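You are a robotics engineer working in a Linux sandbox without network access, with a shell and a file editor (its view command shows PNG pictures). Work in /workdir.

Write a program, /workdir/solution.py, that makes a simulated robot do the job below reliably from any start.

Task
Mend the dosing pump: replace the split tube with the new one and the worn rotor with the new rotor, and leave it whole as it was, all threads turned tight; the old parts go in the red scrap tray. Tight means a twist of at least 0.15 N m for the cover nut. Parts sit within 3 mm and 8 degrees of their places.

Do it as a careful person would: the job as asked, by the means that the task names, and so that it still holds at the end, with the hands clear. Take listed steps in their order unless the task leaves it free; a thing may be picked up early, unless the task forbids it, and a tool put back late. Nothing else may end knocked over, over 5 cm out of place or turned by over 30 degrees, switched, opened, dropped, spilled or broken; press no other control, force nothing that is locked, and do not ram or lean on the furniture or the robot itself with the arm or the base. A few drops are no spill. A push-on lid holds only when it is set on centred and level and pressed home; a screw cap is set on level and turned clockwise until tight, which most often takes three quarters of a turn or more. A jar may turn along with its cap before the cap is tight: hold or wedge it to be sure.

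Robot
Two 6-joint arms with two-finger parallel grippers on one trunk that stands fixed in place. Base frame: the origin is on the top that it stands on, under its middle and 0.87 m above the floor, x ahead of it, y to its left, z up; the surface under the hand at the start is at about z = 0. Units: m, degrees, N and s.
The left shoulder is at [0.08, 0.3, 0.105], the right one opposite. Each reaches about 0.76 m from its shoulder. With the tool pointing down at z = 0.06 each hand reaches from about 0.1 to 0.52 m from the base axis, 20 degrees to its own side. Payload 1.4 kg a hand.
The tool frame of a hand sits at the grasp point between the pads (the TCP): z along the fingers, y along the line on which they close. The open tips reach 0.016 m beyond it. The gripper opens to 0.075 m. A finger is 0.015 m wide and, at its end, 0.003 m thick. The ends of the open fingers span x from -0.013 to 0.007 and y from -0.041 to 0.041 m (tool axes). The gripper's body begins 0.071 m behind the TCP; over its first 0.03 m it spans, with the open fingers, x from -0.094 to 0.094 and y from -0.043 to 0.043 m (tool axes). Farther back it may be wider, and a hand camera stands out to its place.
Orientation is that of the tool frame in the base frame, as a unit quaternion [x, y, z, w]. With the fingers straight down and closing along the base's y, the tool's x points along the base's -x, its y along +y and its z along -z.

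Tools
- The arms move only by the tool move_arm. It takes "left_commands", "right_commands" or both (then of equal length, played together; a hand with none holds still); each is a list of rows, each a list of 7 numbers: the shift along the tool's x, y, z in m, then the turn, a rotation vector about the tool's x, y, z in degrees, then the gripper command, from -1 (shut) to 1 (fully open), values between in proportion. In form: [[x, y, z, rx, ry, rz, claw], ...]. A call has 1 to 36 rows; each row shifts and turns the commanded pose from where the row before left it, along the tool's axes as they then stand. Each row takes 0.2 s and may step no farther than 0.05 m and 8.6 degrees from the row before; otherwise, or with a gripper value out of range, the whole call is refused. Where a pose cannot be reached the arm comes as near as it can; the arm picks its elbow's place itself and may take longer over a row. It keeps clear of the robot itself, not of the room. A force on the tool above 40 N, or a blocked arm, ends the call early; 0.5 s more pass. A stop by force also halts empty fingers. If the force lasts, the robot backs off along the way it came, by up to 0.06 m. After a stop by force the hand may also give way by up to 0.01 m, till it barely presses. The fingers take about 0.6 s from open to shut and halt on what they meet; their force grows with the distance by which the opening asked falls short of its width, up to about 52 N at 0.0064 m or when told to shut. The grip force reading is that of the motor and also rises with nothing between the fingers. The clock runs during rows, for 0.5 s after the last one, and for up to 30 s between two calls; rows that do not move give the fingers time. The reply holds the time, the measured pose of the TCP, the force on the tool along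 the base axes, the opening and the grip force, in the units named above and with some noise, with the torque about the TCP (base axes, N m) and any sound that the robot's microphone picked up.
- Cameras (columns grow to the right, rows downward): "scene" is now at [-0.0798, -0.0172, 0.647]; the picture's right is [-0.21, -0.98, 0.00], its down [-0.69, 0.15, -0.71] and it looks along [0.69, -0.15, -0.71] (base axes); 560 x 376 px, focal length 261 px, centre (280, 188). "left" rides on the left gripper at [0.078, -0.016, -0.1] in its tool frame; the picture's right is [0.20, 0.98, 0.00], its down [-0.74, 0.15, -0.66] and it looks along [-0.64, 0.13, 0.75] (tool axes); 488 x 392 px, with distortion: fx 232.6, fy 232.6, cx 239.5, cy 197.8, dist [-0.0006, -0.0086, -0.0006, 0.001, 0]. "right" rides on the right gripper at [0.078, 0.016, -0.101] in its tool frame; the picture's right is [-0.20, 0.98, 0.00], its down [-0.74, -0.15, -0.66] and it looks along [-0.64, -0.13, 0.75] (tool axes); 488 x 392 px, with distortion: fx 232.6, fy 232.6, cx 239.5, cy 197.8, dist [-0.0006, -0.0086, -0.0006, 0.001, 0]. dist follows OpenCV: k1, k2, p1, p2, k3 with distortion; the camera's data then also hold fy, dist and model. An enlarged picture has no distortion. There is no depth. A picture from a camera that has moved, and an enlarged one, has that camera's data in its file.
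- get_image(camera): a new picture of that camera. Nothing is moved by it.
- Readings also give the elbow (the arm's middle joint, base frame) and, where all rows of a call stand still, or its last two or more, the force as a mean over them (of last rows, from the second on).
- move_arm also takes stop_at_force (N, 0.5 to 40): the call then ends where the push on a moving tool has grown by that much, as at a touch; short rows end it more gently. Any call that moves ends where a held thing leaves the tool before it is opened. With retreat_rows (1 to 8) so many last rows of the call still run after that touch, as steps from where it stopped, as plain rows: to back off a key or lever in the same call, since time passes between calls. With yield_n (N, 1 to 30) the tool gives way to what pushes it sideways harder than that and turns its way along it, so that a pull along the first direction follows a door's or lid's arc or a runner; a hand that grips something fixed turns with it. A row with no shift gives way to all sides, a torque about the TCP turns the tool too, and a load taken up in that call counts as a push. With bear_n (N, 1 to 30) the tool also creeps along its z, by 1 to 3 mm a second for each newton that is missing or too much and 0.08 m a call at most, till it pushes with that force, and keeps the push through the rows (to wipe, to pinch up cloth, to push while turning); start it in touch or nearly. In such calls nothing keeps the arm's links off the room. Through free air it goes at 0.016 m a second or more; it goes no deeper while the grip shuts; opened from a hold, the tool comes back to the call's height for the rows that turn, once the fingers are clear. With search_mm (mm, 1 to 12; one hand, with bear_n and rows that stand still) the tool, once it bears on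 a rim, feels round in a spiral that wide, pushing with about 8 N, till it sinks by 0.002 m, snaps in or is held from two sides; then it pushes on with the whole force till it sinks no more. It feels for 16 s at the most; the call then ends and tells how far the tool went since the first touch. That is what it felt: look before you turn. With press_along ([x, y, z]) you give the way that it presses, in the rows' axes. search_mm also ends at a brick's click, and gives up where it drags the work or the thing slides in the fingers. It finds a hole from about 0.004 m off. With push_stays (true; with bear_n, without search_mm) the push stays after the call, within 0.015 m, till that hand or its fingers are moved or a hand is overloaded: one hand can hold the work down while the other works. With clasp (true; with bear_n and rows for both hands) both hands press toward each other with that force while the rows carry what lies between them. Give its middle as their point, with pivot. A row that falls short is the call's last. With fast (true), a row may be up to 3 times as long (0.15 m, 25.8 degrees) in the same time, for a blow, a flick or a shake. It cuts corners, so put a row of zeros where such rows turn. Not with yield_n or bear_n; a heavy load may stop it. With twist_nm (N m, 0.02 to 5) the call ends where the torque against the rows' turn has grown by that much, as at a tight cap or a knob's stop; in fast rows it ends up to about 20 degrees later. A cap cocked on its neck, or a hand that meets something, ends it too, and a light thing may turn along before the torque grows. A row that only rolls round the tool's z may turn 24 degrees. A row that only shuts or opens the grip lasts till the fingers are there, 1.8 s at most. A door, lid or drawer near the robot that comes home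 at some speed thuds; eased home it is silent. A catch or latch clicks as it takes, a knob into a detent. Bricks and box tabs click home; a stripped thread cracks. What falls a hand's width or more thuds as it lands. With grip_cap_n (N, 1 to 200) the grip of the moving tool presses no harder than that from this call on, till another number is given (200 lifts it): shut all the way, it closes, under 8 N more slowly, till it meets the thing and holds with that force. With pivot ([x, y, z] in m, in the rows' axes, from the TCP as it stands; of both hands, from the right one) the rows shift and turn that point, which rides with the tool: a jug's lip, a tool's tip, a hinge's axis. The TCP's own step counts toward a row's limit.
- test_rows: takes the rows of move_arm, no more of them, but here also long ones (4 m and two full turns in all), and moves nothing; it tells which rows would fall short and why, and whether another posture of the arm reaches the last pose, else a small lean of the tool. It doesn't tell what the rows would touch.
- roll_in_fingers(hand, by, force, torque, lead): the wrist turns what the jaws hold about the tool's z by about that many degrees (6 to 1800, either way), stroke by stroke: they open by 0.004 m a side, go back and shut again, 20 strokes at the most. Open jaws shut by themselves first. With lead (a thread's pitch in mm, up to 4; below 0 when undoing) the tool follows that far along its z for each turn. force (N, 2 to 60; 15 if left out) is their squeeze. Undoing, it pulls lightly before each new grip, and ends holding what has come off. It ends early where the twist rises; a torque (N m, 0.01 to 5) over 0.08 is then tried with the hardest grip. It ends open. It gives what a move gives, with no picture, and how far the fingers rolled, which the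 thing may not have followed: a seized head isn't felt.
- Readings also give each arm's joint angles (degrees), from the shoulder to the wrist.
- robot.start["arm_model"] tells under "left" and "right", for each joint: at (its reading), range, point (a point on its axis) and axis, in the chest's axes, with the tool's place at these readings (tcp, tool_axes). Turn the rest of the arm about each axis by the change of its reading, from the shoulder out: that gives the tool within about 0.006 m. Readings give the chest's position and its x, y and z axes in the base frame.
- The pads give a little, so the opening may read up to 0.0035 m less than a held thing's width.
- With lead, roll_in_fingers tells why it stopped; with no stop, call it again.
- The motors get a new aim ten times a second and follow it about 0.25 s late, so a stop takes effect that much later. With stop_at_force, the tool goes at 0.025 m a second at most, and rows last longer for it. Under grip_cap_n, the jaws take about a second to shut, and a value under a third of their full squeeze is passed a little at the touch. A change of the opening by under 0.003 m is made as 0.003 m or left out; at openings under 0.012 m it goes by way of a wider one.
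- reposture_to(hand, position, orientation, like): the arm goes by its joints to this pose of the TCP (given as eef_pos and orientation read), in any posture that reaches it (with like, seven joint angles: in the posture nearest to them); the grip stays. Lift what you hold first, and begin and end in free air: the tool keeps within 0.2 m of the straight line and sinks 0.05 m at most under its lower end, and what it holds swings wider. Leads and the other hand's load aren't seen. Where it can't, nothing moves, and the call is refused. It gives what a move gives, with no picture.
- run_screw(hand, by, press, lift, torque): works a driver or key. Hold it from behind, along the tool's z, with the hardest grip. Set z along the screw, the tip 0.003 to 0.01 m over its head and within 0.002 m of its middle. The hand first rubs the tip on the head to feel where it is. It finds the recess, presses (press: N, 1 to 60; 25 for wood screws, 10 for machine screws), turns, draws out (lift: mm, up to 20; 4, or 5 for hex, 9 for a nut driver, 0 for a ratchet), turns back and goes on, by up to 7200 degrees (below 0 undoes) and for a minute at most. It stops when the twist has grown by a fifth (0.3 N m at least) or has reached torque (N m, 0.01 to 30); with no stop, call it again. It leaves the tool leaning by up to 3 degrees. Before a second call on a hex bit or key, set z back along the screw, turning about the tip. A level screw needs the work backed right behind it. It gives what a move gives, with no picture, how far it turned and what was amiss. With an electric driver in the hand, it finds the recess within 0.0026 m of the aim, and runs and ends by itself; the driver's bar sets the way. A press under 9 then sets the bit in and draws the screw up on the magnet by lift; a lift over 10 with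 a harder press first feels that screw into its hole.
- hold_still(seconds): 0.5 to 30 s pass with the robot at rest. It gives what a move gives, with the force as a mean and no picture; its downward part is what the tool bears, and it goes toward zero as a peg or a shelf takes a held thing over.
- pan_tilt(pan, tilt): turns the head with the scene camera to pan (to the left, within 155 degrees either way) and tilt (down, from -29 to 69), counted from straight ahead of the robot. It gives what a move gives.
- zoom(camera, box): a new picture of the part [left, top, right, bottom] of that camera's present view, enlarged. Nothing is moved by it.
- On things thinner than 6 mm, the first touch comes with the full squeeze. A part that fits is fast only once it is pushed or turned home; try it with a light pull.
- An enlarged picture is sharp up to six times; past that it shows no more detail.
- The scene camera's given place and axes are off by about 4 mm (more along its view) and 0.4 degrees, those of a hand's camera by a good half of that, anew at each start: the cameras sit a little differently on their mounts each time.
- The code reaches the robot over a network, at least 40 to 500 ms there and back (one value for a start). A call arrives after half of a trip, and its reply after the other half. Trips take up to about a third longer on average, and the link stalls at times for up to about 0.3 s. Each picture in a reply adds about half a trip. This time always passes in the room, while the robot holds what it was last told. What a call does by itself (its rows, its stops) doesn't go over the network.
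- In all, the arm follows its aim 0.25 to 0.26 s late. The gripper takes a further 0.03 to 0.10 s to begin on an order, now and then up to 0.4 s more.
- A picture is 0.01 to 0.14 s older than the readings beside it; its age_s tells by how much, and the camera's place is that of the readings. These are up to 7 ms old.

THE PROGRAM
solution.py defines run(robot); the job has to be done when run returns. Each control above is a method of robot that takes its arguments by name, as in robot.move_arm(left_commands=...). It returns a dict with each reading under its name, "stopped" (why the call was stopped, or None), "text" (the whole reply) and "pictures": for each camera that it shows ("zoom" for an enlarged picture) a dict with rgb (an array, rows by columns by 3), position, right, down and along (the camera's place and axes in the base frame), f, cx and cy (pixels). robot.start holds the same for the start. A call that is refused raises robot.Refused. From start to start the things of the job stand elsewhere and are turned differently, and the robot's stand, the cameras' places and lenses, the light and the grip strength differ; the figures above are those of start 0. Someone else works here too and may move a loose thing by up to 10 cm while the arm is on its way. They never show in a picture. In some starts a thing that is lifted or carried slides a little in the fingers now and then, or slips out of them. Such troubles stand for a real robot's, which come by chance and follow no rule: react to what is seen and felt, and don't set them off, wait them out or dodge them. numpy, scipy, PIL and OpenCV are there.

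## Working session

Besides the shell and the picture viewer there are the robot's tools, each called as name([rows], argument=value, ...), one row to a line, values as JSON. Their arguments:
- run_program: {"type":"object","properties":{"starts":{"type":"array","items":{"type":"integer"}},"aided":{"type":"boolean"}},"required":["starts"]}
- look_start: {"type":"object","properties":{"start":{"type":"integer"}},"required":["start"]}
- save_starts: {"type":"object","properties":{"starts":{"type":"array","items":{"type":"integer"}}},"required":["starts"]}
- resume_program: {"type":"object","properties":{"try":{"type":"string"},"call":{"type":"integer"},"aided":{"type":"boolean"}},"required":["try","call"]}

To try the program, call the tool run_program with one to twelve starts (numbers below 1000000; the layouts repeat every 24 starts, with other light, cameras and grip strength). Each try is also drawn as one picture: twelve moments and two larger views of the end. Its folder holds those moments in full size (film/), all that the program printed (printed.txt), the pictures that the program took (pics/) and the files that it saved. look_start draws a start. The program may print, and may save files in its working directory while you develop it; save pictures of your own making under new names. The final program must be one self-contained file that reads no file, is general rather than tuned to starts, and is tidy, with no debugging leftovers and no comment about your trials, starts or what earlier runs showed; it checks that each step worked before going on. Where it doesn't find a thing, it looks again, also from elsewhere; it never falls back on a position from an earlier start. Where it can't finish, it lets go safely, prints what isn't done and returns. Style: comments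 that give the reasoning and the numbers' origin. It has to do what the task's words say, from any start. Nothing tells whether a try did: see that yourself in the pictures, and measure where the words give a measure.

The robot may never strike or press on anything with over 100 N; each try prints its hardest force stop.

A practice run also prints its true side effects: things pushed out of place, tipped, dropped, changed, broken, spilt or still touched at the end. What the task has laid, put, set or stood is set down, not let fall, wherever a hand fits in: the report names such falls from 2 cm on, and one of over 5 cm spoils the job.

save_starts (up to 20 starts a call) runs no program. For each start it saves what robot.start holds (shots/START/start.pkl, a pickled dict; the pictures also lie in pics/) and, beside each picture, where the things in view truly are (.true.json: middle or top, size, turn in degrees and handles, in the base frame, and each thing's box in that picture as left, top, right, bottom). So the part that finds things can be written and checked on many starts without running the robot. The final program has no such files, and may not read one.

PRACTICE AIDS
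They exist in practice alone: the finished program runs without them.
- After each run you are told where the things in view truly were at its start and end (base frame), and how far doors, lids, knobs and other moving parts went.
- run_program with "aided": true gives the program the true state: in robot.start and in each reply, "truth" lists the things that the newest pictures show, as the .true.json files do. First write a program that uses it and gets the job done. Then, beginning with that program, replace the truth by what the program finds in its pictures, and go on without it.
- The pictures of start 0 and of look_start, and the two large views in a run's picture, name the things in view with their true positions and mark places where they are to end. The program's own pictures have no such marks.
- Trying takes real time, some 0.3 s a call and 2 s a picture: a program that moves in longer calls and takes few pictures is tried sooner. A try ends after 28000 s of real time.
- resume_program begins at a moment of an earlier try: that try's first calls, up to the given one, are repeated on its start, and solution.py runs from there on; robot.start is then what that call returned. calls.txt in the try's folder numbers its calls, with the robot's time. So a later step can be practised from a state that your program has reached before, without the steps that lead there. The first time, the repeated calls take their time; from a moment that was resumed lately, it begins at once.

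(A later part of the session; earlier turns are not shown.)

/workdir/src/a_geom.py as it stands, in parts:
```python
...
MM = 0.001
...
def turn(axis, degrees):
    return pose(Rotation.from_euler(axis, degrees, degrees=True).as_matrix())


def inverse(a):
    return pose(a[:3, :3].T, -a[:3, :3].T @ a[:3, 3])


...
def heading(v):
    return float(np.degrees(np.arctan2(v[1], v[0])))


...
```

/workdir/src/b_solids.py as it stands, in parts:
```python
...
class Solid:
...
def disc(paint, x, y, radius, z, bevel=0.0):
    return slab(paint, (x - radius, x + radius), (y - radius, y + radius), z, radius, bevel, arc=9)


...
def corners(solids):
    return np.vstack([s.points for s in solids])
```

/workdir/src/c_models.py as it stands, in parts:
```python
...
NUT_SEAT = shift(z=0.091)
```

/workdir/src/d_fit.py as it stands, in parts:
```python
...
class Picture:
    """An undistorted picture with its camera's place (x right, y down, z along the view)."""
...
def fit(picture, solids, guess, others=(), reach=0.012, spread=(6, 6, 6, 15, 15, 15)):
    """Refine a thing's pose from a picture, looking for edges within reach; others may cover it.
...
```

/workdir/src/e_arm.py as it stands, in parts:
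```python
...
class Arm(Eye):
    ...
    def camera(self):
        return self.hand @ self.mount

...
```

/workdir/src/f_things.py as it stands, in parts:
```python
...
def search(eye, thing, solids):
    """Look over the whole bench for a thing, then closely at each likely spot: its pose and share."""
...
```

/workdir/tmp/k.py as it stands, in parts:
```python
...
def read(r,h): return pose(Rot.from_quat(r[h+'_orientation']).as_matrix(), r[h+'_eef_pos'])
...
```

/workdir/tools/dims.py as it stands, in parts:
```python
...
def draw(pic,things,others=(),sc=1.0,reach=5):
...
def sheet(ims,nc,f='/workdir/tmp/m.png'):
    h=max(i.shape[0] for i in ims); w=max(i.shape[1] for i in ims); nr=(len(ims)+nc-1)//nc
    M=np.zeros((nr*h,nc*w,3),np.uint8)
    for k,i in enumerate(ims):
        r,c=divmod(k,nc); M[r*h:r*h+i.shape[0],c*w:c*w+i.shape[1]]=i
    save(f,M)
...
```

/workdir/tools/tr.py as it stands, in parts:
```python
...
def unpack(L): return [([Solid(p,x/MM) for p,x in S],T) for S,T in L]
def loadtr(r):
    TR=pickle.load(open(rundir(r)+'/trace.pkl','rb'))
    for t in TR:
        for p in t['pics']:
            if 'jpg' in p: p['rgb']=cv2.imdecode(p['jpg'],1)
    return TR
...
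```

```bash
cd /workdir; cat src/e_arm.py src/f_things.py exp/dev.py exp/main.py; cat tools/sum.py tools/off.py tools/nutd.py tools/tr.py tools/o.sh tools/p25.py
```

```text
# ----------------------------------------------------------------------------------------------
# One arm with its hand and camera.
# ----------------------------------------------------------------------------------------------

class Trouble(Exception):
    """A step that did not work and can't be put right."""


JOINTS = [0, 1, 3, 4, 5, 6]  # the readings list seven joints, of which the third is not there
DOWN = pose(np.diag([-1.0, 1.0, -1.0]))
OPEN = 0.075


def hand_at(position, facing, lean=0.0):
    """Fingers down, the camera looking toward a heading, the tips leaning that way by lean."""
    return shift(*position) @ turn('z', facing) @ turn('y', -lean) @ DOWN


class Arm(Eye):
    def __init__(self, robot, side):
        super().__init__(robot, side)
        start = robot.start
        model = start['arm_model'][side]
        self.rest = np.array(model['at'])[JOINTS]
        self.limits = np.array(model['range'])[JOINTS]
        self.pivots, self.axes = np.array(model['point'])[JOINTS], unit(np.array(model['axis'])[JOINTS])
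        self.chest = pose(np.array(start['chest axes']).T, start['chest position'])
        self.tool = pose(Rotation.from_matrix(np.array(model['tool_axes']).T).as_matrix(), model['tcp'])
        self.foot = moved(self.chest, self.pivots[0])
        self.note(start)
        self.mount = inverse(self.reading) @ self.wide.camera
        self.offset, self.skew = np.zeros(3), np.eye(3)
        self.jaw, self.aim = OPEN, self.reading
        self.load = self.hold = self.bite = None  # the thing in the fingers, its pose in the tool frame, its width

    def note(self, reply):
        side = self.name
        self.reply = reply
        self.reading = pose(Rotation.from_quat(reply[side + '_orientation']).as_matrix(), reply[side + '_eef_pos'])
        self.angles = np.array(reply[side + '_joint angles'])[JOINTS]
        self.width = reply[side + '_width']
        self.force = np.array(reply[side + '_ft_force'])
        self.twist = -np.array(reply[side + '_wrist_torque']) @ self.reading[:3, 2]  # clockwise, seen from behind
        return reply

    # The motors' reading and the hand's true pose differ by an offset and a skew of some degrees. The
    # skew comes from the joints beyond the first, so it swings round with the arm. Both change slowly
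    # with the posture, and each look at the pump renews them.
    @property
    def hand(self):
        return self.as_true(self.reading)

    def swing(self, position):
        return turn('z', self.bearing(position))[:3, :3]

    def as_true(self, reading):
        swing = self.swing(reading[:3, 3])
        return pose(swing @ self.skew @ swing.T @ reading[:3, :3], reading[:3, 3] + self.offset)

    def as_read(self, hand):
        swing = self.swing(hand[:3, 3] - self.offset)
        return pose(swing @ self.skew.T @ swing.T @ hand[:3, :3], hand[:3, 3] - self.offset)

    def is_at(self, hand):
        swing = self.swing(self.reading[:3, 3])
        self.offset = hand[:3, 3] - self.reading[:3, 3]
        self.skew = swing.T @ rigid(hand)[:3, :3] @ self.reading[:3, :3].T @ swing

    def bearing(self, position):
        return heading(np.asarray(position)[:2] - self.foot[:2])

    def forward(self, angles):
        """The tool's pose at these joint angles, and its rate of change per radian of each."""
        frame, axes, pivots = self.chest, [], []
        turns = Rotation.from_rotvec(self.axes * np.radians(angles - self.rest)[:, None]).as_matrix()
        for axis, pivot, rotation in zip(self.axes, self.pivots, turns):
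            axes.append(frame[:3, :3] @ axis)
            pivots.append(moved(frame, pivot))
            frame = frame @ pose(rotation, pivot - rotation @ pivot)
        frame = frame @ self.tool
        return frame, np.vstack([np.cross(axes, frame[:3, 3] - np.array(pivots)).T, np.transpose(axes)])

    def solve(self, hand):
        """Joint angles for a true pose, and the degrees left to the nearest joint's end."""
        goal = self.as_read(hand)
        angles = self.rest.copy()
        swing = self.bearing(goal[:3, 3])
        angles[0] += np.sign(self.axes[0, 2]) * (swing - self.bearing(moved(self.chest, self.tool[:3, 3])))
        angles[5] = np.sign(self.axes[5, 2]) * wrap(heading(goal[:3, 1]) - 90 - swing)
        for _ in range(25):
            frame, rates = self.forward(angles)
            miss = np.r_[goal[:3, 3] - frame[:3, 3], Rotation.from_matrix(goal[:3, :3] @ frame[:3, :3].T).as_rotvec()]
            if np.abs(miss).max() < 2e-5:
                angles[5] = wrap(angles[5])
                return angles, float(np.minimum(angles - self.limits[:, 0], self.limits[:, 1] - angles).min())
            step = np.degrees(np.linalg.solve(rates.T @ rates + 1e-6 * np.eye(6), rates.T @ miss))
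            angles += step * min(1.0, 25 / np.abs(step).max())
        return angles, -90.0

    def play(self, steps, **options):
        """Run one row for each step: a pose (as read) to aim at, or a number to set the jaw to."""
        rows = []
        for there in steps:
            if np.ndim(there) == 0:
                self.jaw, there = there, self.aim
            step = inverse(self.aim) @ there
            spin = np.degrees(Rotation.from_matrix(step[:3, :3]).as_rotvec())
            rows.append([round(float(v), 6) for v in (*step[:3, 3], *spin, 2 * self.jaw / OPEN - 1)])
            self.aim = there
        for first in range(0, len(rows), 36):
            reply = self.note(self.robot.move_arm(**{self.name + '_commands': rows[first:first + 36]}, **options))
            if reply['stopped'] or 'out of reach' in reply['text']:
                self.aim = self.reading
                break
        return reply

    def straight(self, hand, step=0.015):
        """Steps that lead straight from the present aim to a true pose."""
        here, goal = self.aim, self.as_read(hand)
        distance, angle = apart(here, goal)
        count = int(max(distance / step, angle / 6)) + 1
        spin = Rotation.from_matrix(goal[:3, :3] @ here[:3, :3].T).as_rotvec()
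        return [pose(Rotation.from_rotvec(spin * k).as_matrix() @ here[:3, :3],
                     here[:3, 3] + (goal[:3, 3] - here[:3, 3]) * k) for k in np.arange(1, count + 1) / count]

    def line(self, hand, step=0.015, **options):
        return self.play(self.straight(hand, step), **options)

    def settle(self, hand, within=0.7 * MM):
        """Sag and friction leave the tool off its aim, so add what is missing. False if it is blocked."""
        short = np.zeros(3)
        for _ in range(4):
            distance, angle = apart(self.hand, hand)
            if distance < within and angle < 0.5:
                break
            self.aim = self.reading
            self.line(hand)
            short += (hand - self.hand)[:3, 3]
            if np.linalg.norm(short) > 0.014:  # more than sag explains, and 10 N on whatever is in the way
                return False
        self.aim = self.as_read(hand)
        return True

    def lag(self):
        """How far the tool stays above its aim: beyond 4 mm or so it rests on something."""
        return self.reading[2, 3] - self.aim[2, 3]

    def spare(self, *hands):
        return min(self.solve(hand)[1] for hand in hands)

    def lowest(self):
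        """The points of the fingers and their load, in the tool frame."""
        points = corners(fingers(OPEN, '')[1:])
        return np.vstack([points, moved(self.hold, self.load.points)]) if self.load else points

    def aloft(self, hand, height):
        """The pose above this one, tipped outward no more than the wrist needs, that clears a height."""
        points = self.lowest()
        about = shift(*hand[:3, 3]) @ turn('z', self.bearing(hand[:3, 3]))
        for tip in range(0, 50, 4):
            tipped = about @ turn('y', -tip) @ inverse(about) @ hand
            tipped = shift(z=max(0.0, height - moved(tipped, points)[:, 2].min())) @ tipped
            if self.spare(tipped) > 2:
                return tipped
        raise Trouble('a place is out of the %s arm\'s reach' % self.name)

    def travel(self, hand, height):
        """Rise, go over by the joints, which keeps each within its range, and come down on a true pose."""
        first, last = (self.solve(self.aloft(end, height))[0] for end in (self.hand, hand))
        stops = [self.angles]
        for share in np.linspace(0, 1, 5):
            over = self.forward(first + (last - first) * share)[0]
            stops.append(self.solve(self.aloft(self.as_true(over), height))[0])
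        stops.append(self.solve(hand)[0])
        path = [self.forward(a + (b - a) * k)[0] for a, b in zip(stops, stops[1:]) for k in np.linspace(0, 1, 60)]
        effort = np.cumsum([0] + [max(d / 0.03, a / 7) for d, a in map(apart, path, path[1:])])
        marks = np.linspace(0, effort[-1], int(effort[-1]) + 2)[1:]
        self.aim = path[0]
        stopped = self.play([path[min(len(path) - 1, i)] for i in np.searchsorted(effort, marks)])['stopped']
        return not stopped and self.settle(hand, 0.002)

    def grip(self, width):
        self.play([width])
        return self.width

    def camera(self):
        return self.hand @ self.mount

    def photo(self, points, margin):
        picture = super().photo(points, margin)
        picture.blind = [(fingers(self.width, 'hidden'), inverse(self.mount))]
        return picture

    def carried(self):
        return [(self.load.solids, self.hand @ self.hold)] if self.load else []

    def look(self, solids, guess, others, reach, spread):
        """Fit a thing in a new picture, and if that goes badly in a wider one: its pose and share."""
        best = (guess, 0.0)
        for reach, spread in ((reach, spread), (reach + 0.02, np.maximum(spread, (5, 5, 5, 10, 10, 10)))):
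            picture = self.photo(moved(guess, corners(solids)), max(reach, 0.008))
            result = fit(picture, solids, guess, others, reach, spread)
            trace('look', picture, solids, result[0], others, result[1])
            if result[1] > best[1] + 0.05:
                best = result
            if best[1] > 0.68:
                break
        return best

    def calibrate(self):
        """The camera sits a few millimetres off its given place; the fingertips show by how much."""
        tips = fingers(self.width, 'black')
        picture = super().photo(moved(self.hand, corners(tips[1::2])), 0.01)
        place, share = fit(picture, tips, self.hand, reach=0.007, spread=(0.01, 0.01, 0.01, 4, 4, 4))
        trace('calibrate', picture, tips, place, [], share, ((inverse(self.hand) @ place)[:3, 3] / MM).round(1))
        if share > 0.6:
            self.mount = inverse(place) @ self.camera()
        return share > 0.6


# ----------------------------------------------------------------------------------------------
# The things of the job, and how they are found on the bench.
# ----------------------------------------------------------------------------------------------

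class Thing:
    """What is known of a thing: its looks, how to hold it, where it belongs and where it is.

    paint and bulk: the colour that gives it away, and the most that a patch of it measures across.
    period: the turn after which it looks the same. pinch: where the fingers take it (mm).
    holds: each heading that the hand may face, with the thing's width between the fingers (mm).
    gates: heights above its seat at which it is lined up before it enters a narrower gap, each with
    the shift along y at which it goes in best (mm).
    """

    def __init__(self, name, solids, paint, bulk, period=360, pinch=None, holds=(), seat=DECK, gates=()):
        self.name, self.solids, self.paint, self.bulk, self.period = name, solids, paint, bulk, period
        self.pinch, self.holds, self.seat, self.gates = pinch, holds, seat, np.array(gates) * MM
        self.points = corners(solids)
        self.middle = (self.points.min(0) + self.points.max(0)) / 2
        self.hull = Solid('', self.points / MM)
        self.place = None

    def body(self):
        return moved(self.place, self.points)


# The stretch of bench that the arms reach, seen from above in cells of 2.5 mm.
CELL = 0.0025
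BENCH = np.stack(np.meshgrid(np.arange(0.08, 0.62, CELL), np.arange(-0.48, 0.48, CELL), indexing='ij'), -1)
OVERVIEW = [(x, y, 0) for x, y in product(BENCH[[0, -1], 0, 0], BENCH[0, [0, -1], 1])]


def from_above(picture, height):
    """The colour of each cell of the bench, true for what is at that height, and whether it is in view."""
    seen = moved(inverse(picture.camera), np.dstack([BENCH, np.full(BENCH.shape[:2], height)]))
    flat = picture.pixels(seen)
    return picture.colours(flat), np.all((flat > 0) & (flat < picture.size), axis=2) & (seen[..., 2] > 0)


def bare_bench(picture):
    """Cells between the arms' feet that are even in colour, and not the dark board that carries the robot."""
    rgb, shown = from_above(picture, 0)
    logs = np.log(cv2.medianBlur(rgb.astype(np.uint8), 5).astype(np.float32) + 8)
    even = cv2.morphologyEx(logs, cv2.MORPH_GRADIENT, np.ones((3, 3), np.uint8)).max(2) < 0.15
    even &= shown & (np.abs(BENCH[..., 1]) < 0.36)
    light = logs.max(2)
    return np.uint8(even & (light > np.median(light[even & (BENCH[..., 0] > 0.25)]) - 0.4))


def covered(picture, points, margin):
    """The cells of the bench that lie behind these points in a picture, or within a margin of that."""
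    eye = picture.camera[:3, 3]
    behind = eye + (points - eye) * eye[2] / (eye[2] - points[:, 2:])
    cells = np.zeros(BENCH.shape[:2], np.uint8)
    cv2.fillConvexPoly(cells, cv2.convexHull(np.int32((behind[:, 1::-1] - BENCH[0, 0, ::-1]) / CELL)), 1)
    return cv2.dilate(cells, np.ones((3, 3), np.uint8), iterations=int(margin / CELL))


def likely_places(picture, thing, solids):
    """For the few spots where a patch of its colour has the thing's shape: the poses that would explain it."""
    height = thing.middle[2]
    rgb, shown = from_above(picture, height)
    tone, like = shade(thing.paint, cv2.GaussianBlur(rgb, (0, 0), 0.6))
    side = int(thing.bulk / CELL) | 1
    patch = like * shown * ramp(tone - cv2.morphologyEx(tone, cv2.MORPH_OPEN, np.ones((side, side), np.uint8)), 0.1, 0.3)
    half = int(np.linalg.norm(thing.points - thing.middle, axis=1).max() / CELL) + 6
    middle = np.array([*BENCH.mean((0, 1)), height])
    cells = middle + CELL * np.array(list(product(range(-half, half + 1), range(-half, half + 1), [0])))
    rays = unit(moved(inverse(picture.camera), cells))
    poses = [turn('z', yaw) @ shift(*-thing.middle[:2], 0.002) for yaw in range(0, thing.period, 10)]
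    overlap = []
    for place in poses:
        paints = first_hit([(solids, inverse(picture.camera) @ shift(*middle[:2]) @ place)], rays)[0]
        paints = paints.reshape(2 * half + 1, -1)
        shape = np.float32(np.char.startswith(paints, thing.paint))
        near = cv2.dilate(np.float32(paints != ''), np.ones((9, 9)))
        both, found = (cv2.filter2D(np.float32(patch), -1, mask, borderType=cv2.BORDER_CONSTANT) for mask in (shape, near))
        overlap.append(both / (shape.sum() + found - both + 1))
    overlap = np.array(overlap)
    for _ in range(4):
        spot = BENCH[np.unravel_index(overlap.argmax(), overlap.shape)[1:]]
        close = np.linalg.norm(BENCH - spot, axis=2) < 0.6 * half * CELL
        scores, spots = overlap[:, close].max(1), BENCH[close][overlap[:, close].argmax(1)]
        if scores.max() < 0.1:
            return
        yield [shift(*spots[k]) @ poses[k] for k in np.argsort(-scores) if scores[k] > 0.75 * scores.max()]
        overlap[:, close] = 0


def search(eye, thing, solids):
    """Look over the whole bench for a thing, then closely at each likely spot: its pose and share."""
    overview = eye.photo(OVERVIEW, 0.03)
    best = (None, 0.0)
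    for guesses in likely_places(overview, thing, solids):
        close = eye.photo(moved(guesses[0], thing.points), 0.03)
        for guess in guesses:
            best = max(best, fit(close, solids, guess, reach=0.015, spread=(0.2, 0.2, 10, 15, 15, 1)), key=lambda one: one[1])
            if best[1] > 0.75:
                break
        trace('search', close, solids, guesses[0] if best[0] is None else best[0], [], thing.name, len(guesses), best[1], '' if best[0] is None else (moved(best[0], thing.middle).round(3).tolist(), round(heading(best[0][:3, 0]))), truth(thing.name))
        if best[1] > 0.6:
            break
    return best

import sys, pickle as _pk, time as _tm
np.set_printoptions(precision=2, suppress=True, linewidth=200)
_OUT=open('out.txt','w'); _TR=[]; _ROBOT=[None]
_T0=_tm.time()
def say(*a): print('[%d|%d]'%(_ROBOT[0].last.get('time',0),_tm.time()-_T0),*[round(float(x),4) if isinstance(x,(float,np.floating)) else x for x in a],file=_OUT,flush=True)
def six(T): return np.r_[T[:3,3]*1000,np.degrees(Rotation.from_matrix(T[:3,:3]).as_rotvec())].round(1)
_SOL={}
def trace(name,p,solids,place,others,*info):
    n=len(_TR); say('#%d'%n,name,*[round(float(i),2) if isinstance(i,(float,np.floating)) else i for i in info])
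    pack=lambda L:[([_SOL.setdefault(id(s),(s,(s.paint,s.points.astype(np.float32))))[1] for s in S],T) for S,T in L]
    _TR.append(dict(name=name,pics=[dict(jpg=cv2.imencode('.jpg',p.rgb.astype(np.uint8),[1,95,cv2.IMWRITE_JPEG_SAMPLING_FACTOR,cv2.IMWRITE_JPEG_SAMPLING_FACTOR_444])[1],f=p.f,cx=p.centre[0],cy=p.centre[1],position=p.camera[:3,3],right=p.camera[:3,0],down=p.camera[:3,1],along=p.camera[:3,2])],things=pack([(solids,inverse(p.camera)@place)]),others=pack(p.seen(others))))
def truth(name):
    t=_ROBOT[0].truth.get(name)
    return (t['centre'],t['yaw'],t['tilt']) if t else ''
class Log:
    def __init__(s,robot):
        s.robot=robot; s.start=robot.start; s.Refused=robot.Refused; s.items=[('start',{},s.strip(robot.start))]; s.last=robot.start; s.truth={}; s.see(robot.start)
    def see(s,r):
        for t in r.get('truth',[]): s.truth[t['name']]=t
    def strip(s,r):
        r=dict(r)
        if 'pictures' in r: r['pictures']={k:{a:b for a,b in v.items() if a!='rgb'} for k,v in r['pictures'].items()}
        return r
    def __getattr__(s,n):
        f=getattr(s.robot,n)
        def g(**kw):
            r=f(**kw); s.items.append((n,kw,s.strip(r))); s.see(r)
            if 'left_eef_pos' in r: s.last=r
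            extra=[l for l in r['text'].split('\n') if not l.startswith(('time:','left_','right_','chest ','head pan','taken','stops so far')) and 'joints allow a turn' not in l and 'of its own' not in l]
            if extra or r['stopped']: say('   call',len(s.items)-1,n,'STOP' if r['stopped'] else '',' | '.join(extra))
            return r
        return g
def run(robot):
    R=Log(robot); _ROBOT[0]=R; t0=_tm.time()
    try: main(R)
    except Exception:
        import traceback; say('CRASH',' < '.join('%s:%d'%(f.name,f.lineno) for f in traceback.extract_tb(sys.exc_info()[2])[::-1]),repr(sys.exc_info()[1]))
    finally:
        say('real',round(_tm.time()-t0),'cpu',round(_tm.process_time())); _pk.dump(R.items,open('log.pkl','wb')); _pk.dump(_TR,open('trace.pkl','wb'))
def _state(J):
    d=dict(things={t.name:t.place for t in J.things},fitted={t.name:s for t,s in J.fitted.items()},ready=[a.name for a in J.ready],
           arms={a.name:{k:getattr(a,k) for k in('mount','offset','skew','jaw','aim','reading','angles','width')} for a in J.arms},head=J.head.wide.camera)
    st={k:v for k,v in J.robot.start.items() if k!='truth'}
    st['pictures']={k:{a:(b if a!='rgb' else b.shape) for a,b in v.items()} for k,v in st['pictures'].items()}
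    d['start']=st; d['truth']=J.robot.truth; d['calls']=len(J.robot.items)-1+(RESUME['calls'] if RESUME else 0)
    return d
def main(R):
    first=0
    if RESUME:
        st=dict(RESUME['start']); st['pictures']={k:{a:(b if a!='rgb' else np.zeros(b,np.uint8)) for a,b in v.items()} for k,v in st['pictures'].items()}
        R.start=st; R.truth.update(RESUME['truth'])
    J=Job(R)
    if RESUME:
        by={t.name:t for t in J.things}; first=RESUME['step']
        for n,p in RESUME['things'].items(): by[n].place=p
        J.fitted={by[n]:s for n,s in RESUME['fitted'].items()}; J.ready={a for a in J.arms if a.name in RESUME['ready']}
        for a in J.arms: a.__dict__.update(RESUME['arms'][a.name])
        J.head.wide.camera=RESUME['head']
    for k,(name,step) in enumerate(J.steps()):
        if k<first: continue
        d=_state(J); d['step']=k; _pk.dump(d,open('state%d.pkl'%k,'wb')); say('=== STEP',k,name,'after call',d['calls'])
        J.attempt(step)
    for a in J.arms: J.park(a)
    say('END',*[(n,truth(n)) for n in('dosing pump','new tube','new rotor','pump cover','cover nut')])
#!/usr/bin/env python3
"""sum.py run : one compact report per start"""
import re,glob,sys,numpy as np
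for d in sorted(glob.glob('/workdir/runs/%03d_start*'%int(sys.argv[1])),key=lambda d:int(d.split('start')[1])):
    L=[re.sub(r' +',' ',l).replace('[ ','[') for l in open(d+'/out.txt').read().split('\n')]; out=[]; cur=''; peak=0; catches=[]; low={}; cin=0; tw=0; stops=0
    for l in L:
        t=l.split('|')[0][1:]; b=l.split('] ',1)[-1].strip()
        if b.startswith('plan'):
            cur=b.split()[2]
            if b.endswith('False'): out.append('via '+cur)
        m=re.match(r'sink (\d+)',b)
        if m: peak=max(peak,int(m.group(1)))
        if b.startswith(('sunk','CAUGHT')):
            if peak>3: catches.append('%s>%d:%d'%(cur,float(b.split()[1])*1000,peak))
            peak=0
        m=re.match(r'(pump|(?:sight|load|seated) \w+ \w+) ([\d.]+) \[(.*?)\]',b)
        if m:
            v=np.array(m.group(3).split(),float); k=m.group(1); sh=float(m.group(2))
            if sh<0.62: low[k]=min(low.get(k,1),round(sh,2))
            if k.startswith('load') and (np.linalg.norm(v[:3])>3.5 or np.linalg.norm(v[3:])>3): out.append('%s SLID %s %s'%(t,k[5:],m.group(3)))
            if k.startswith('seated') and (np.linalg.norm(v[:3])>2 or np.linalg.norm(v[3:])>3): out.append('%s %s %s'%(t,k,m.group(3)))
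        if b.startswith('cinch'): cin+=1; tw=float(b.split()[1])
        if re.match('MISSED|CRASH|LOST|CAUGHT|NOT|Not',b): out.append(t+' '+b[:130])
        if b.startswith('call'):
            if 'torque grew' in b: stops+=1
            else: out.append(t+' '+b[:110])
    print(d.split('start')[1],'| catches',' '.join(catches),'| low',low or '','| stops',stops,'cinch',cin,'%.2f'%tw)
    for o in out[:int(sys.argv[2]) if len(sys.argv)>2 else 7]: print('     ',o)
"""offline Job from a checkpoint"""
import sys,glob,pickle,json; sys.path.insert(0,'/workdir/tools')
for f in sorted(glob.glob('/workdir/src/[a-z]_*.py')): exec(compile(open(f).read(),f,'exec'))
np.set_printoptions(precision=3,suppress=True,linewidth=200)
def say(*a): pass
def trace(*a): pass
def truth(n): return ''
def six(T): return np.r_[T[:3,3]*1000,np.degrees(Rotation.from_matrix(T[:3,:3]).as_rotvec())].round(1)
class Fake:
    Refused=Exception
def job(run,k):
    r,s=run.split('_'); d=f'/workdir/runs/{int(r):03d}_start{s}'; S=pickle.load(open(f'{d}/state{k}.pkl','rb'))
    R=Fake(); st=dict(S['start']); st['pictures']={k:{a:(b if a!='rgb' else np.zeros(b,np.uint8)) for a,b in v.items()} for k,v in st['pictures'].items()}; R.start=st
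    J=Job(R); by={t.name:t for t in J.things}
    for n,p in S['things'].items(): by[n].place=p
    J.fitted={by[n]:s for n,s in S['fitted'].items()}
    for a in J.arms: a.__dict__.update(S['arms'][a.name])
    J.head.wide.camera=S['head']; J.park=lambda arm:None; J.dir=d; J.S=S
    return J
def picture(path):
    j=json.load(open(path.replace('.png','.json'))); j['rgb']=cv2.imread(path)[...,::-1]; return j
from tr import *
cases=[('14_8',[46,47,48,50,52,54]),('13_1',[15,16]),('13_8',[13,14])]
D=[]
for r,ids in cases:
    TR=loadtr(r)
    for i in ids:
        t=TR[i]; p=Picture(t['pics'][0]); p.blind=unpack(t['others']); D.append((p,p.camera@t['things'][0][1]))
def ring(r,z): return [(r*np.cos(a),r*np.sin(a),z) for a in np.radians(np.arange(0,360,10))]
def model(R,rt,ch,cb,H):
    return [Solid('black',ring(R-cb,0)+ring(R,cb)+ring(R,H-ch)+ring(rt,H-0.05)),Solid('lid',ring(rt,H-0.1)+ring(rt,H))]
def score(x): return [fit(p,model(*x),g,reach=0.003,spread=(2,2,2,3,3,3))[1] for p,g in D]
x=np.array([14.6,13,2.5,1.5,18.]); best=np.mean(score(x)); print(best)
for it in range(2):
    for k in range(5):
        for d in (0.3,-0.3):
            while True:
                y=x.copy(); y[k]+=d; s=np.mean(score(y))
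                if s>best+1e-3: x,best=y,s
                else: break
    print(x,best)
print(np.array(score(x)))
ims=[]
for p,g in D[:8]:
    pl,sh=fit(p,model(*x),g,reach=0.003,spread=(2,2,2,3,3,3)); ims.append(draw(p,[(model(*x),inverse(p.camera)@pl)],p.blind,0.8))
sheet(ims,4)
#!/usr/bin/env python3
"""tr.py run scale ncols ids... : draw traced fits (id or id:picture; suffix r = raw)"""
import sys,glob; sys.path.insert(0,'/workdir/tools')
from dims import *
def rundir(r): return sorted(glob.glob(f'/workdir/runs/{int(r.split("_")[0]):03d}_start{r.split("_")[1] if "_" in r else "*"}'))[0]
def unpack(L): return [([Solid(p,x/MM) for p,x in S],T) for S,T in L]
def loadtr(r):
    TR=pickle.load(open(rundir(r)+'/trace.pkl','rb'))
    for t in TR:
        for p in t['pics']:
            if 'jpg' in p: p['rgb']=cv2.imdecode(p['jpg'],1)
    return TR
if __name__=='__main__':
    TR=loadtr(sys.argv[1]); sc=float(sys.argv[2]); ims=[]
    for a in sys.argv[4:]:
        raw=a.endswith('r'); a=a.rstrip('r'); t=TR[int(a.split(':')[0])]
        for k,p in enumerate(t['pics']):
            if ':' in a and k!=int(a.split(':')[1]): continue
            im=draw(Picture(p),[] if raw else unpack(t['things']),unpack(t['others']),sc)
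            cv2.putText(im,a+' '+t['name'],(3,12),0,0.45,(255,255,0),1); ims.append(im)
    sheet(ims,int(sys.argv[3]))
#!/bin/sh
# o.sh run start [grep pattern] [width]
grep -E "${3:-.}" /workdir/runs/$(printf %03d $1)_start$2/out.txt | grep -v "^  File\|^    \|^Traceback" | sed -E 's/ +/ /g; s/\[ /[/g; s/^\[([0-9]+)\|[0-9]+\]/\1/' | cut -c1-${4:-150}
from off import *
import time
J=job('17_25',5); P=Picture(picture(J.dir+'/pics/240_zoom.png')); P.camera=J.head.wide.camera; J.head.photo=lambda *a:P
t=J.new_tube; aims=J.seats(t); t0=time.time()
sh=lambda W:[(a.name[0],round(heading(g[:3,1])-90),round(180-tilt(g))) for a,g,w in W]
ways=J.grasps(t,t.place,LEANS); print('start',six(t.place),sh(ways)); onward=J.grasps(t,aims[0],LEANS); print('goal',six(aims[0]),sh(onward))
spots=J.free_spots(t,moved(t.place,t.middle)); print(len(spots),time.time()-t0)
for s in spots:
    a=[w for w in ways if J.serves(w[0],t,s,w[1])]; b=[w for w in onward if J.serves(w[0],t,s,w[1])]
    print(moved(s,t.middle)[:2],round(heading(s[:3,0])),len(a),len(b),end=' | ')
bare=bare_bench(P); rgb,_=from_above(P,0); im=rgb.astype(np.uint8).copy(); im[bare==0]//=2
cv2.imwrite('../tmp/m.png',cv2.resize(im[::-1,::-1,::-1],None,fx=2,fy=2))
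```

```bash
cd /workdir; cat tools/dims.py; for s in 48 25 50 27 53 30 31 32 57 34 35; do echo == $s; grep -B3 -E "\] seated (cover nut|new rotor)" runs/021_start$s/out.txt | grep -E "seated|#" | sed -E 's/ +/ /g' | cut -c1-110 | tr '\n' ';'; echo; done; cat shots/0/pics/*scene.true.json 2>/dev/null | head -c 3000
```

```text
"""dimension fitting harness"""
import sys; sys.path.insert(0,'/workdir/tools')
from pics import *
for f in ('a_geom','b_solids','c_models','d_fit'): exec(open(f'/workdir/src/{f}.py').read())
np.set_printoptions(precision=3,suppress=True,linewidth=200)
def draw(pic,things,others=(),sc=1.0,reach=5):
    im=cv2.resize(pic.rgb.astype(np.uint8),None,fx=sc,fy=sc,interpolation=cv2.INTER_CUBIC)
    for k,(solids,place) in enumerate(things):
        oth=[t for j,t in enumerate(things) if j!=k]+list(others)
        P,N,F,W=match(pic,solids,place,oth,reach)
        if not len(P): continue
        fl=pic.pixels(moved(place,P)); ms=np.linalg.norm(F-fl,axis=1)
        for p,w,m in zip(fl*sc-0.5,W,ms):
            c=(0,255,0) if w>0.3 and m<1.5 else (255,255,0) if w>0.3 else (255,0,255)
            cv2.circle(im,(int(p[0]*8),int(p[1]*8)),8,c,-1,cv2.LINE_AA,3)
    return im
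def sheet(ims,nc,f='/workdir/tmp/m.png'):
    h=max(i.shape[0] for i in ims); w=max(i.shape[1] for i in ims); nr=(len(ims)+nc-1)//nc
    M=np.zeros((nr*h,nc*w,3),np.uint8)
    for k,i in enumerate(ims):
        r,c=divmod(k,nc); M[r*h:r*h+i.shape[0],c*w:c*w+i.shape[1]]=i
    save(f,M)
def err(pic,place,true):
    """how the camera truly lies against its reading, given the thing's true pose"""
    C=true@inverse(place); E=C@inverse(pic.camera)
    return np.r_[(C[:3,3]-pic.camera[:3,3])*1000,np.degrees(Rotation.from_matrix(E[:3,:3]).as_rotvec())].round(1)
== 48
[568|818] #72 look 0.87;[568|820] #73 look 0.76;[568|820] seated new rotor 0.7569 [ 1.3 1.1 -1.5 2.5 -1.4 -0.2] ([0.34, -0.058, 0.058], 117.0, 0) ([0.334, -0.;[844|1295] #102 look 0.76;[844|1297] #103 look 0.74;[844|1297] seated cover nut 0.7387 [ 0.6 -0.4 1.3 0.1 -1.1 0.3] ([0.34, -0.058, 0.1], -143.0, 0) ([0.334, -0.0;
== 25
[457|712] #65 look 0.8;[457|714] #66 look 0.72;[457|714] seated new rotor 0.7225 [-1.2 -1.2 -0.6 -2.3 1. -0.2] ([0.37, -0.02, 0.058], -105.0, 0) ([0.364, -0.;[794|1321] #101 look 0.79;[794|1322] #102 look 0.79;[794|1322] seated cover nut 0.7878 [-0.2 -2.1 1.6 -0.6 0.5 0.1] ([0.37, -0.019, 0.1], -157.0, 0) ([0.364, -0.0;
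== 50
[460|675] #53 look 0.83;[460|676] #54 look 0.79;[460|676] seated new rotor 0.7874 [ 0.9 1. -1.2 2.3 -1.5 -0.6] ([0.317, -0.071, 0.058], -60.0, 0) ([0.311, -0.;[787|1209] #83 look 0.81;[787|1211] #84 look 0.73;[787|1211] seated cover nut 0.7285 [ 1.2 -0.3 1.1 0.2 -0.7 -0.3] ([0.317, -0.071, 0.1], -24.0, 0) ([0.311, -0.;
== 27
[427|663] #74 look 0.67;[427|664] #75 look 0.74;[427|664] seated new rotor 0.7401 [-2. -1.5 -1.6 -3.4 2.2 -0.5] ([0.37, -0.062, 0.058], 86.0, 0) ([0.363, -0.0;[710|1127] #107 look 0.87;[710|1129] #108 look 0.72;[710|1129] seated cover nut 0.7176 [ 1.1 0.5 1.1 0.5 -0.4 -0.3] ([0.369, -0.063, 0.1], -38.0, 0) ([0.363, -0.0;
== 53
[427|617] #57 look 0.85;[427|619] #58 look 0.83;[427|619] seated new rotor 0.8269 [-2.2 -1.9 -2.6 -3.8 2.2 0. ] ([0.228, -0.015, 0.058], -112.0, 0) ([0.222, -;[496|708] #72 look 0.85;[496|709] #73 look 0.8;[496|709] seated new rotor 0.7973 [ 1.1 -1.8 -2.1 -4. -1.5 0.4] ([0.228, -0.015, 0.058], -112.0, 0) ([0.222, -;[769|1149] #102 look 0.89;[769|1151] #103 look 0.71;[769|1151] seated cover nut 0.7057 [ 0.3 0.8 0.9 0.6 -0. 0.4] ([0.228, -0.014, 0.1], -20.0, 0) ([0.222, -0.012;
== 30
[445|650] #62 look 0.88;[445|651] #63 look 0.73;[445|651] seated new rotor 0.7294 [-0.5 0.1 0.5 0.5 0.1 0.1] ([0.318, -0.061, 0.058], 93.0, 0) ([0.311, -0.062;[719|1064] #87 look 0.67;[719|1065] #88 look 0.68;[719|1065] seated cover nut 0.6709 [ 0.8 -0. 0.7 0.4 -0.2 0.3] ([0.317, -0.061, 0.1], -40.0, 0) ([0.311, -0.06;
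== 31
[457|700] #64 look 0.9;[457|702] #65 look 0.78;[457|702] seated new rotor 0.7839 [ 1.3 1.1 -1.3 2.9 -1.5 -0.2] ([0.229, -0.062, 0.058], 125.0, 0) ([0.224, -0;[735|1160] #94 look 0.89;[735|1162] #95 look 0.72;[735|1162] seated cover nut 0.7153 [ 0.9 -0.2 1.1 0.4 -0.5 -0.1] ([0.229, -0.061, 0.1], -3.0, 0) ([0.224, -0.0;
== 32
[509|682] #56 look 0.9;[509|683] #57 look 0.82;[509|683] seated new rotor 0.8162 [-0.1 -0.1 0.4 0.7 0.2 -0.4] ([0.284, -0.047, 0.058], 101.0, 0) ([0.279, -0.;[931|1343] #98 look 0.85;[931|1345] #99 look 0.69;[931|1345] seated cover nut 0.6885 [ 1. -0.4 1. 1. -0.2 -0.2] ([0.285, -0.046, 0.1], -21.0, 0) ([0.279, -0.047;
== 57
[497|700] #62 look 0.81;[497|701] #63 look 0.8;[497|701] seated new rotor 0.8003 [ 0.5 1.3 -1.2 2.9 -1.3 -0.1] ([0.23, 0.003, 0.058], -106.0, 0) ([0.223, 0.0;[780|1145] #88 look 0.89;[780|1147] #89 look 0.69;[780|1147] seated cover nut 0.6913 [0.1 0.4 0.6 0.7 0. 0.1] ([0.229, 0.002, 0.1], -26.0, 0) ([0.223, 0.004, 0.;
== 34
[429|634] #58 look 0.88;[429|636] #59 look 0.77;[429|636] seated new rotor 0.7697 [-1.4 -1.1 -1.1 -2.5 1.8 -0.3] ([0.397, -0.023, 0.058], 110.0, 0) ([0.391, -;[941|1462] #107 look 0.77;[941|1464] #108 look 0.83;[941|1464] seated cover nut 0.8279 [ 1. -2.2 1.7 -0.2 -0.7 -0.2] ([0.397, -0.023, 0.1], -159.0, 0) ([0.391, -0;
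== 35
[409|631] #60 look 0.89;[409|633] #61 look 0.76;[409|633] seated new rotor 0.7597 [-1.5 -0.9 -1.3 -1.9 1.6 -0.3] ([0.279, -0.072, 0.058], -90.0, 0) ([0.273, -;[717|1124] #98 look 0.74;[717|1126] #99 look 0.69;[717|1126] seated cover nut 0.691 [ 1.2 -0.1 1. 0.5 0. -0.1] ([0.279, -0.072, 0.1], 45.0, 0) ([0.273, -0.072, ;
{"time_s": 0.0, "things": [{"name": "dosing pump", "centre": [0.334, -0.061, 0.051], "size": [0.164, 0.14, 0.102], "yaw": -63.0, "tilt": 0, "foot_top_z": [0.0, 0.102], "box": [230, 213, 299, 277]}, {"name": "new tube", "centre": [0.363, 0.189, 0.021], "size": [0.088, 0.115, 0.038], "yaw": -17.0, "tilt": 0, "foot_top_z": [0.002, 0.04], "box": [153, 239, 199, 269]}, {"name": "new rotor", "centre": [0.267, 0.274, 0.016], "size": [0.052, 0.02, 0.024], "yaw": -123.0, "tilt": 0, "foot_top_z": [0.004, 0.028], "box": [123, 283, 146, 300]}, {"name": "pump cover", "centre": [0.344, -0.056, 0.069], "size": [0.102, 0.093, 0.045], "yaw": -63.0, "tilt": 0, "foot_top_z": [0.046, 0.091], "box": [244, 215, 287, 257]}, {"name": "cover nut", "centre": [0.34, -0.058, 0.1], "size": [0.03, 0.029, 0.018], "yaw": -63.0, "tilt": 0, "foot_top_z": [0.091, 0.109], "box": [256, 218, 268, 231]}, {"name": "split tube", "centre": [0.325, -0.066, 0.063], "size": [0.088, 0.115, 0.038], "yaw": -63.0, "tilt": 0, "foot_top_z": [0.044, 0.082], "box": [249, 224, 291, 262]}, {"name": "worn rotor", "centre": [0.34, -0.058, 0.058], "size": [0.052, 0.02, 0.024], "yaw": -63.0, "tilt": 0, "foot_top_z": [0.046, 0.07], "box": [254, 227, 272, 242]}, {"name": "red scrap tray", "top": [0.435, -0.29, 0.004], "size": [0.154, 0.214], "yaw": -107.0}, {"name": "scrap tray", "centre": [0.435, -0.29, 0.016], "size": [0.16, 0.22, 0.032], "yaw": -107.0, "tilt": 0, "foot_top_z": [0.0, 0.032], "box": [305, 177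, 361, 237]}, {"name": "spares tray", "centre": [0.347, 0.194, 0.006], "size": [0.25, 0.28, 0.011], "yaw": -91.0, "tilt": 0, "foot_top_z": [0.0, 0.011], "box": [111, 213, 220, 321]}, {"name": "pump leaflet", "centre": [0.772, 0.038, 0.133], "size": [0.42, 0.193, 0.265], "yaw": -103.0, "tilt": 0, "foot_top_z": [0.0, 0.265], "box": [151, 86, 276, 175]}]}
```

```bash
cd /workdir/tools; cat > q1.py <<'E'
from tr import *
ims=[]
for r,i in (('21_48',103),('21_25',102),('21_34',108),('21_57',89),('21_53',58),('21_32',57)):
    t=loadtr(r)[i]; ims.append(draw(Picture(t['pics'][0]),unpack(t['things']),unpack(t['others']),1.0)); print(ims[-1].shape)
sheet(ims,3)
E
python3 q1.py
```

```text
(392, 488, 3)
(392, 488, 3)
(392, 488, 3)
(392, 488, 3)
(392, 488, 3)
(392, 488, 3)
```

View /workdir/tmp/m.png

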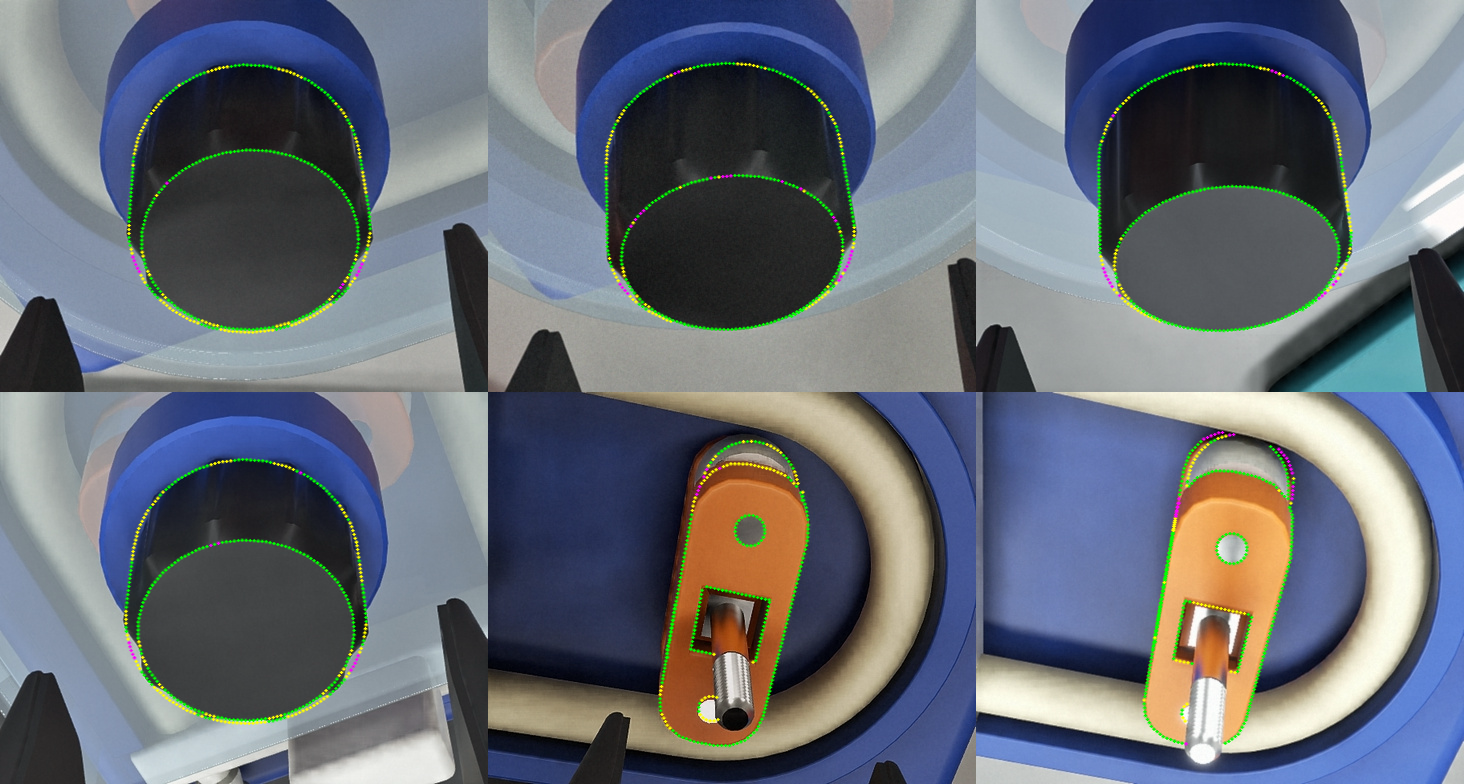

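```bash
cd /workdir/tools; cat > q2.py <<'E'
from tr import *
import re
from multiprocessing import Pool
def cases(word,run=21):
    D=[]
    for d in sorted(glob.glob('/workdir/runs/%03d_start*'%run)):
        L=open(d+'/out.txt').read().split('\n'); TR=None
        for k,l in enumerate(L):
            if '] seated '+word in l:
                i=int(re.search(r'#(\d+)',L[k-1]).group(1))
                TR=TR or loadtr('%d_%s'%(run,d.split('start')[1])); t=TR[i]; p=Picture(t['pics'][0]); oth=unpack(t['others']); p.blind=oth
                D.append((p,p.camera@oth[0][1],p.camera@t['things'][0][1]))
    return D
def six(T): return np.r_[T[:3,3]*1000,np.degrees(Rotation.from_matrix(T[:3,:3]).as_rotvec())]
if __name__=='__main__':
    D=cases('cover nut')
    def ring(r,z): return [(r*np.cos(a),r*np.sin(a),z) for a in np.radians(np.arange(0,360,10))]
    def model(R,rt,ch,cb,H):
        return [Solid('black',ring(R-cb,0)+ring(R,cb)+ring(R,H-ch)+ring(rt,H-0.05)),Solid('black top',ring(rt,H-0.1)+ring(rt,H))]
    def ev(x):
        M=model(*x) if len(x)==5 else [disc('black', 0, 0, x[0], (0, 17.95), x[2]), disc('black top', 0, 0, x[1], (17.9, 18))]; out=[]
        for p,pump,_ in D:
            g=pump@NUT_SEAT; pl,sh=fit(p,M,g,reach=0.004,spread=(2,2,2,2,2,4))
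            e=six(inverse(g)@pl); az=heading((inverse(g)@p.camera)[:3,3]); Rz=turn('z',-az)[:3,:3]
            out.append([sh,*(Rz@e[:3]),*(Rz@e[3:])[:2]])
        out=np.array(out); return '%s mean %s sd %s'%(x,out.mean(0).round(2),out.std(0).round(2))
    X=[(14.6,13,2),(14.8,13.2,2),(14.85,13.2,2),(14.8,13.2,2,2,18),(14.8,13.2,3,2,18),(14.8,13.2,4,2,18),(14.8,13.2,3,1,18),(14.8,13.2,3,3,18),(14.8,13.2,4,3,18),(14.9,13.2,3.5,2,18),(14.8,13.3,3.5,2,18),(14.8,13.1,3.5,2,18),(14.7,13.2,3.5,1.5,18)]
    with Pool(4) as P:
        for s in P.map(ev,X): print(s)
E
nproc; time python3 q2.py
```

```text
2
(14.6, 13, 2) mean [ 0.72  1.13  0.    1.09  0.42 -0.49] sd [0.04 0.56 0.28 0.32 0.28 0.23]
(14.8, 13.2, 2) mean [ 0.73  0.17 -0.02 -0.36  0.37 -0.82] sd [0.04 0.49 0.28 0.5  0.29 0.24]
(14.85, 13.2, 2) mean [ 0.71  0.03 -0.04 -0.5   0.3  -0.71] sd [0.04 0.5  0.28 0.51 0.29 0.24]
(14.8, 13.2, 2, 2, 18) mean [ 0.74  0.24 -0.01 -0.15  0.36 -0.86] sd [0.03 0.26 0.29 0.29 0.29 0.31]
(14.8, 13.2, 3, 2, 18) mean [ 0.73  0.21  0.01 -0.16  0.41 -0.82] sd [0.02 0.27 0.29 0.29 0.28 0.31]
(14.8, 13.2, 4, 2, 18) mean [ 0.74  0.24 -0.01 -0.14  0.36 -0.85] sd [0.03 0.28 0.29 0.3  0.28 0.3 ]
(14.8, 13.2, 3, 1, 18) mean [ 0.78 -0.32  0.09 -0.67  0.66 -0.19] sd [0.04 0.47 0.29 0.46 0.33 0.31]
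(14.8, 13.2, 3, 3, 18) mean [ 0.68  0.    0.01 -0.34  0.45 -0.62] sd [0.03 0.38 0.3  0.27 0.3  0.22]
(14.8, 13.2, 4, 3, 18) mean [ 0.69  0.08 -0.01 -0.28  0.38 -0.71] sd [0.02 0.38 0.3  0.25 0.28 0.23]
(14.9, 13.2, 3.5, 2, 18) mean [ 0.73 -0.07 -0.04 -0.45  0.31 -0.6 ] sd [0.02 0.27 0.29 0.28 0.26 0.3 ]
(14.8, 13.3, 3.5, 2, 18) mean [ 0.74  0.08  0.03 -0.52  0.41 -1.24] sd [0.02 0.27 0.29 0.37 0.31 0.33]
(14.8, 13.1, 3.5, 2, 18) mean [ 0.74  0.47 -0.04  0.32  0.33 -0.47] sd [0.02 0.33 0.29 0.28 0.26 0.29]
(14.7, 13.2, 3.5, 1.5, 18) mean [ 0.77  0.38  0.06 -0.03  0.55 -0.85] sd [0.02 0.52 0.29 0.48 0.31 0.25]
real	0m31.010s
user	0m53.059s
sys	0m6.580s
```

```bash
cd /workdir/tools; cat > q3.py <<'E'
from q2 import *
D=cases('cover nut')
def model(R,rt,ch,cb):
    return [Solid('black',corners([disc('',0,0,R,(0,18-ch),cb),disc('',0,0,rt,(17,17.95))])/MM),disc('black top', 0, 0, rt, (17.9, 18))]
def ev(x):
    M=model(*x); out=[]
    for p,pump,_ in D:
        g=pump@NUT_SEAT; pl,sh=fit(p,M,g,reach=0.004,spread=(2,2,2,2,2,4))
        e=six(inverse(g)@pl); az=heading((inverse(g)@p.camera)[:3,3]); Rz=turn('z',-az)[:3,:3]
        out.append([sh,*(Rz@e[:3]),*(Rz@e[3:])[:2]])
    out=np.array(out); return '%s mean %s sd %s'%(x,out.mean(0).round(2),out.std(0).round(2))
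X=[(R,rt,ch,cb) for R in (14.7,14.8) for rt in (13.0,13.1) for ch in (1.5,3) for cb in (0.5,1.5)]
with Pool(2) as P:
    for s in P.map(ev,X): print(s)
E
time python3 q3.py
```

```text
(14.7, 13.0, 1.5, 0.5) mean [ 0.76 -0.11  0.09  0.01  0.68  0.66] sd [0.05 0.26 0.29 0.24 0.31 0.31]
(14.7, 13.0, 1.5, 1.5) mean [0.76 0.5  0.01 0.66 0.46 0.29] sd [0.04 0.39 0.29 0.22 0.26 0.26]
(14.7, 13.0, 3, 0.5) mean [ 0.8  -0.2   0.1   0.12  0.72  1.  ] sd [0.03 0.22 0.28 0.17 0.31 0.32]
(14.7, 13.0, 3, 1.5) mean [0.78 0.49 0.   0.64 0.45 0.28] sd [0.04 0.41 0.29 0.22 0.26 0.26]
(14.7, 13.1, 1.5, 0.5) mean [ 0.78 -0.39  0.09 -0.45  0.72  0.42] sd [0.04 0.25 0.31 0.21 0.35 0.25]
(14.7, 13.1, 1.5, 1.5) mean [ 0.77  0.33  0.04  0.24  0.54 -0.15] sd [0.04 0.42 0.29 0.3  0.28 0.25]
(14.7, 13.1, 3, 0.5) mean [ 0.79 -0.41  0.11 -0.37  0.76  0.57] sd [0.03 0.23 0.29 0.18 0.35 0.28]
(14.7, 13.1, 3, 1.5) mean [ 0.78  0.31  0.02  0.2   0.48 -0.15] sd [0.04 0.43 0.29 0.31 0.27 0.24]
(14.8, 13.0, 1.5, 0.5) mean [ 0.73 -0.3   0.03 -0.23  0.5   0.73] sd [0.05 0.28 0.29 0.27 0.31 0.44]
(14.8, 13.0, 1.5, 1.5) mean [ 0.77  0.21 -0.04  0.36  0.34  0.53] sd [0.04 0.37 0.29 0.23 0.24 0.28]
(14.8, 13.0, 3, 0.5) mean [ 0.78 -0.54  0.08 -0.22  0.64  1.3 ] sd [0.03 0.22 0.29 0.17 0.29 0.36]
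(14.8, 13.0, 3, 1.5) mean [ 0.77  0.2  -0.04  0.36  0.36  0.53] sd [0.04 0.39 0.29 0.23 0.25 0.29]
(14.8, 13.1, 1.5, 0.5) mean [ 0.75 -0.45  0.06 -0.57  0.6   0.35] sd [0.05 0.24 0.28 0.21 0.29 0.3 ]
(14.8, 13.1, 1.5, 1.5) mean [ 0.76  0.03 -0.01 -0.06  0.41  0.1 ] sd [0.04 0.39 0.29 0.31 0.26 0.27]
(14.8, 13.1, 3, 0.5) mean [ 0.79 -0.6   0.09 -0.56  0.7   0.73] sd [0.04 0.2  0.28 0.14 0.32 0.33]
(14.8, 13.1, 3, 1.5) mean [ 0.77  0.02 -0.01 -0.08  0.42  0.09] sd [0.04 0.41 0.29 0.33 0.25 0.26]
real	0m43.246s
user	1m20.460s
sys	0m3.625s
```

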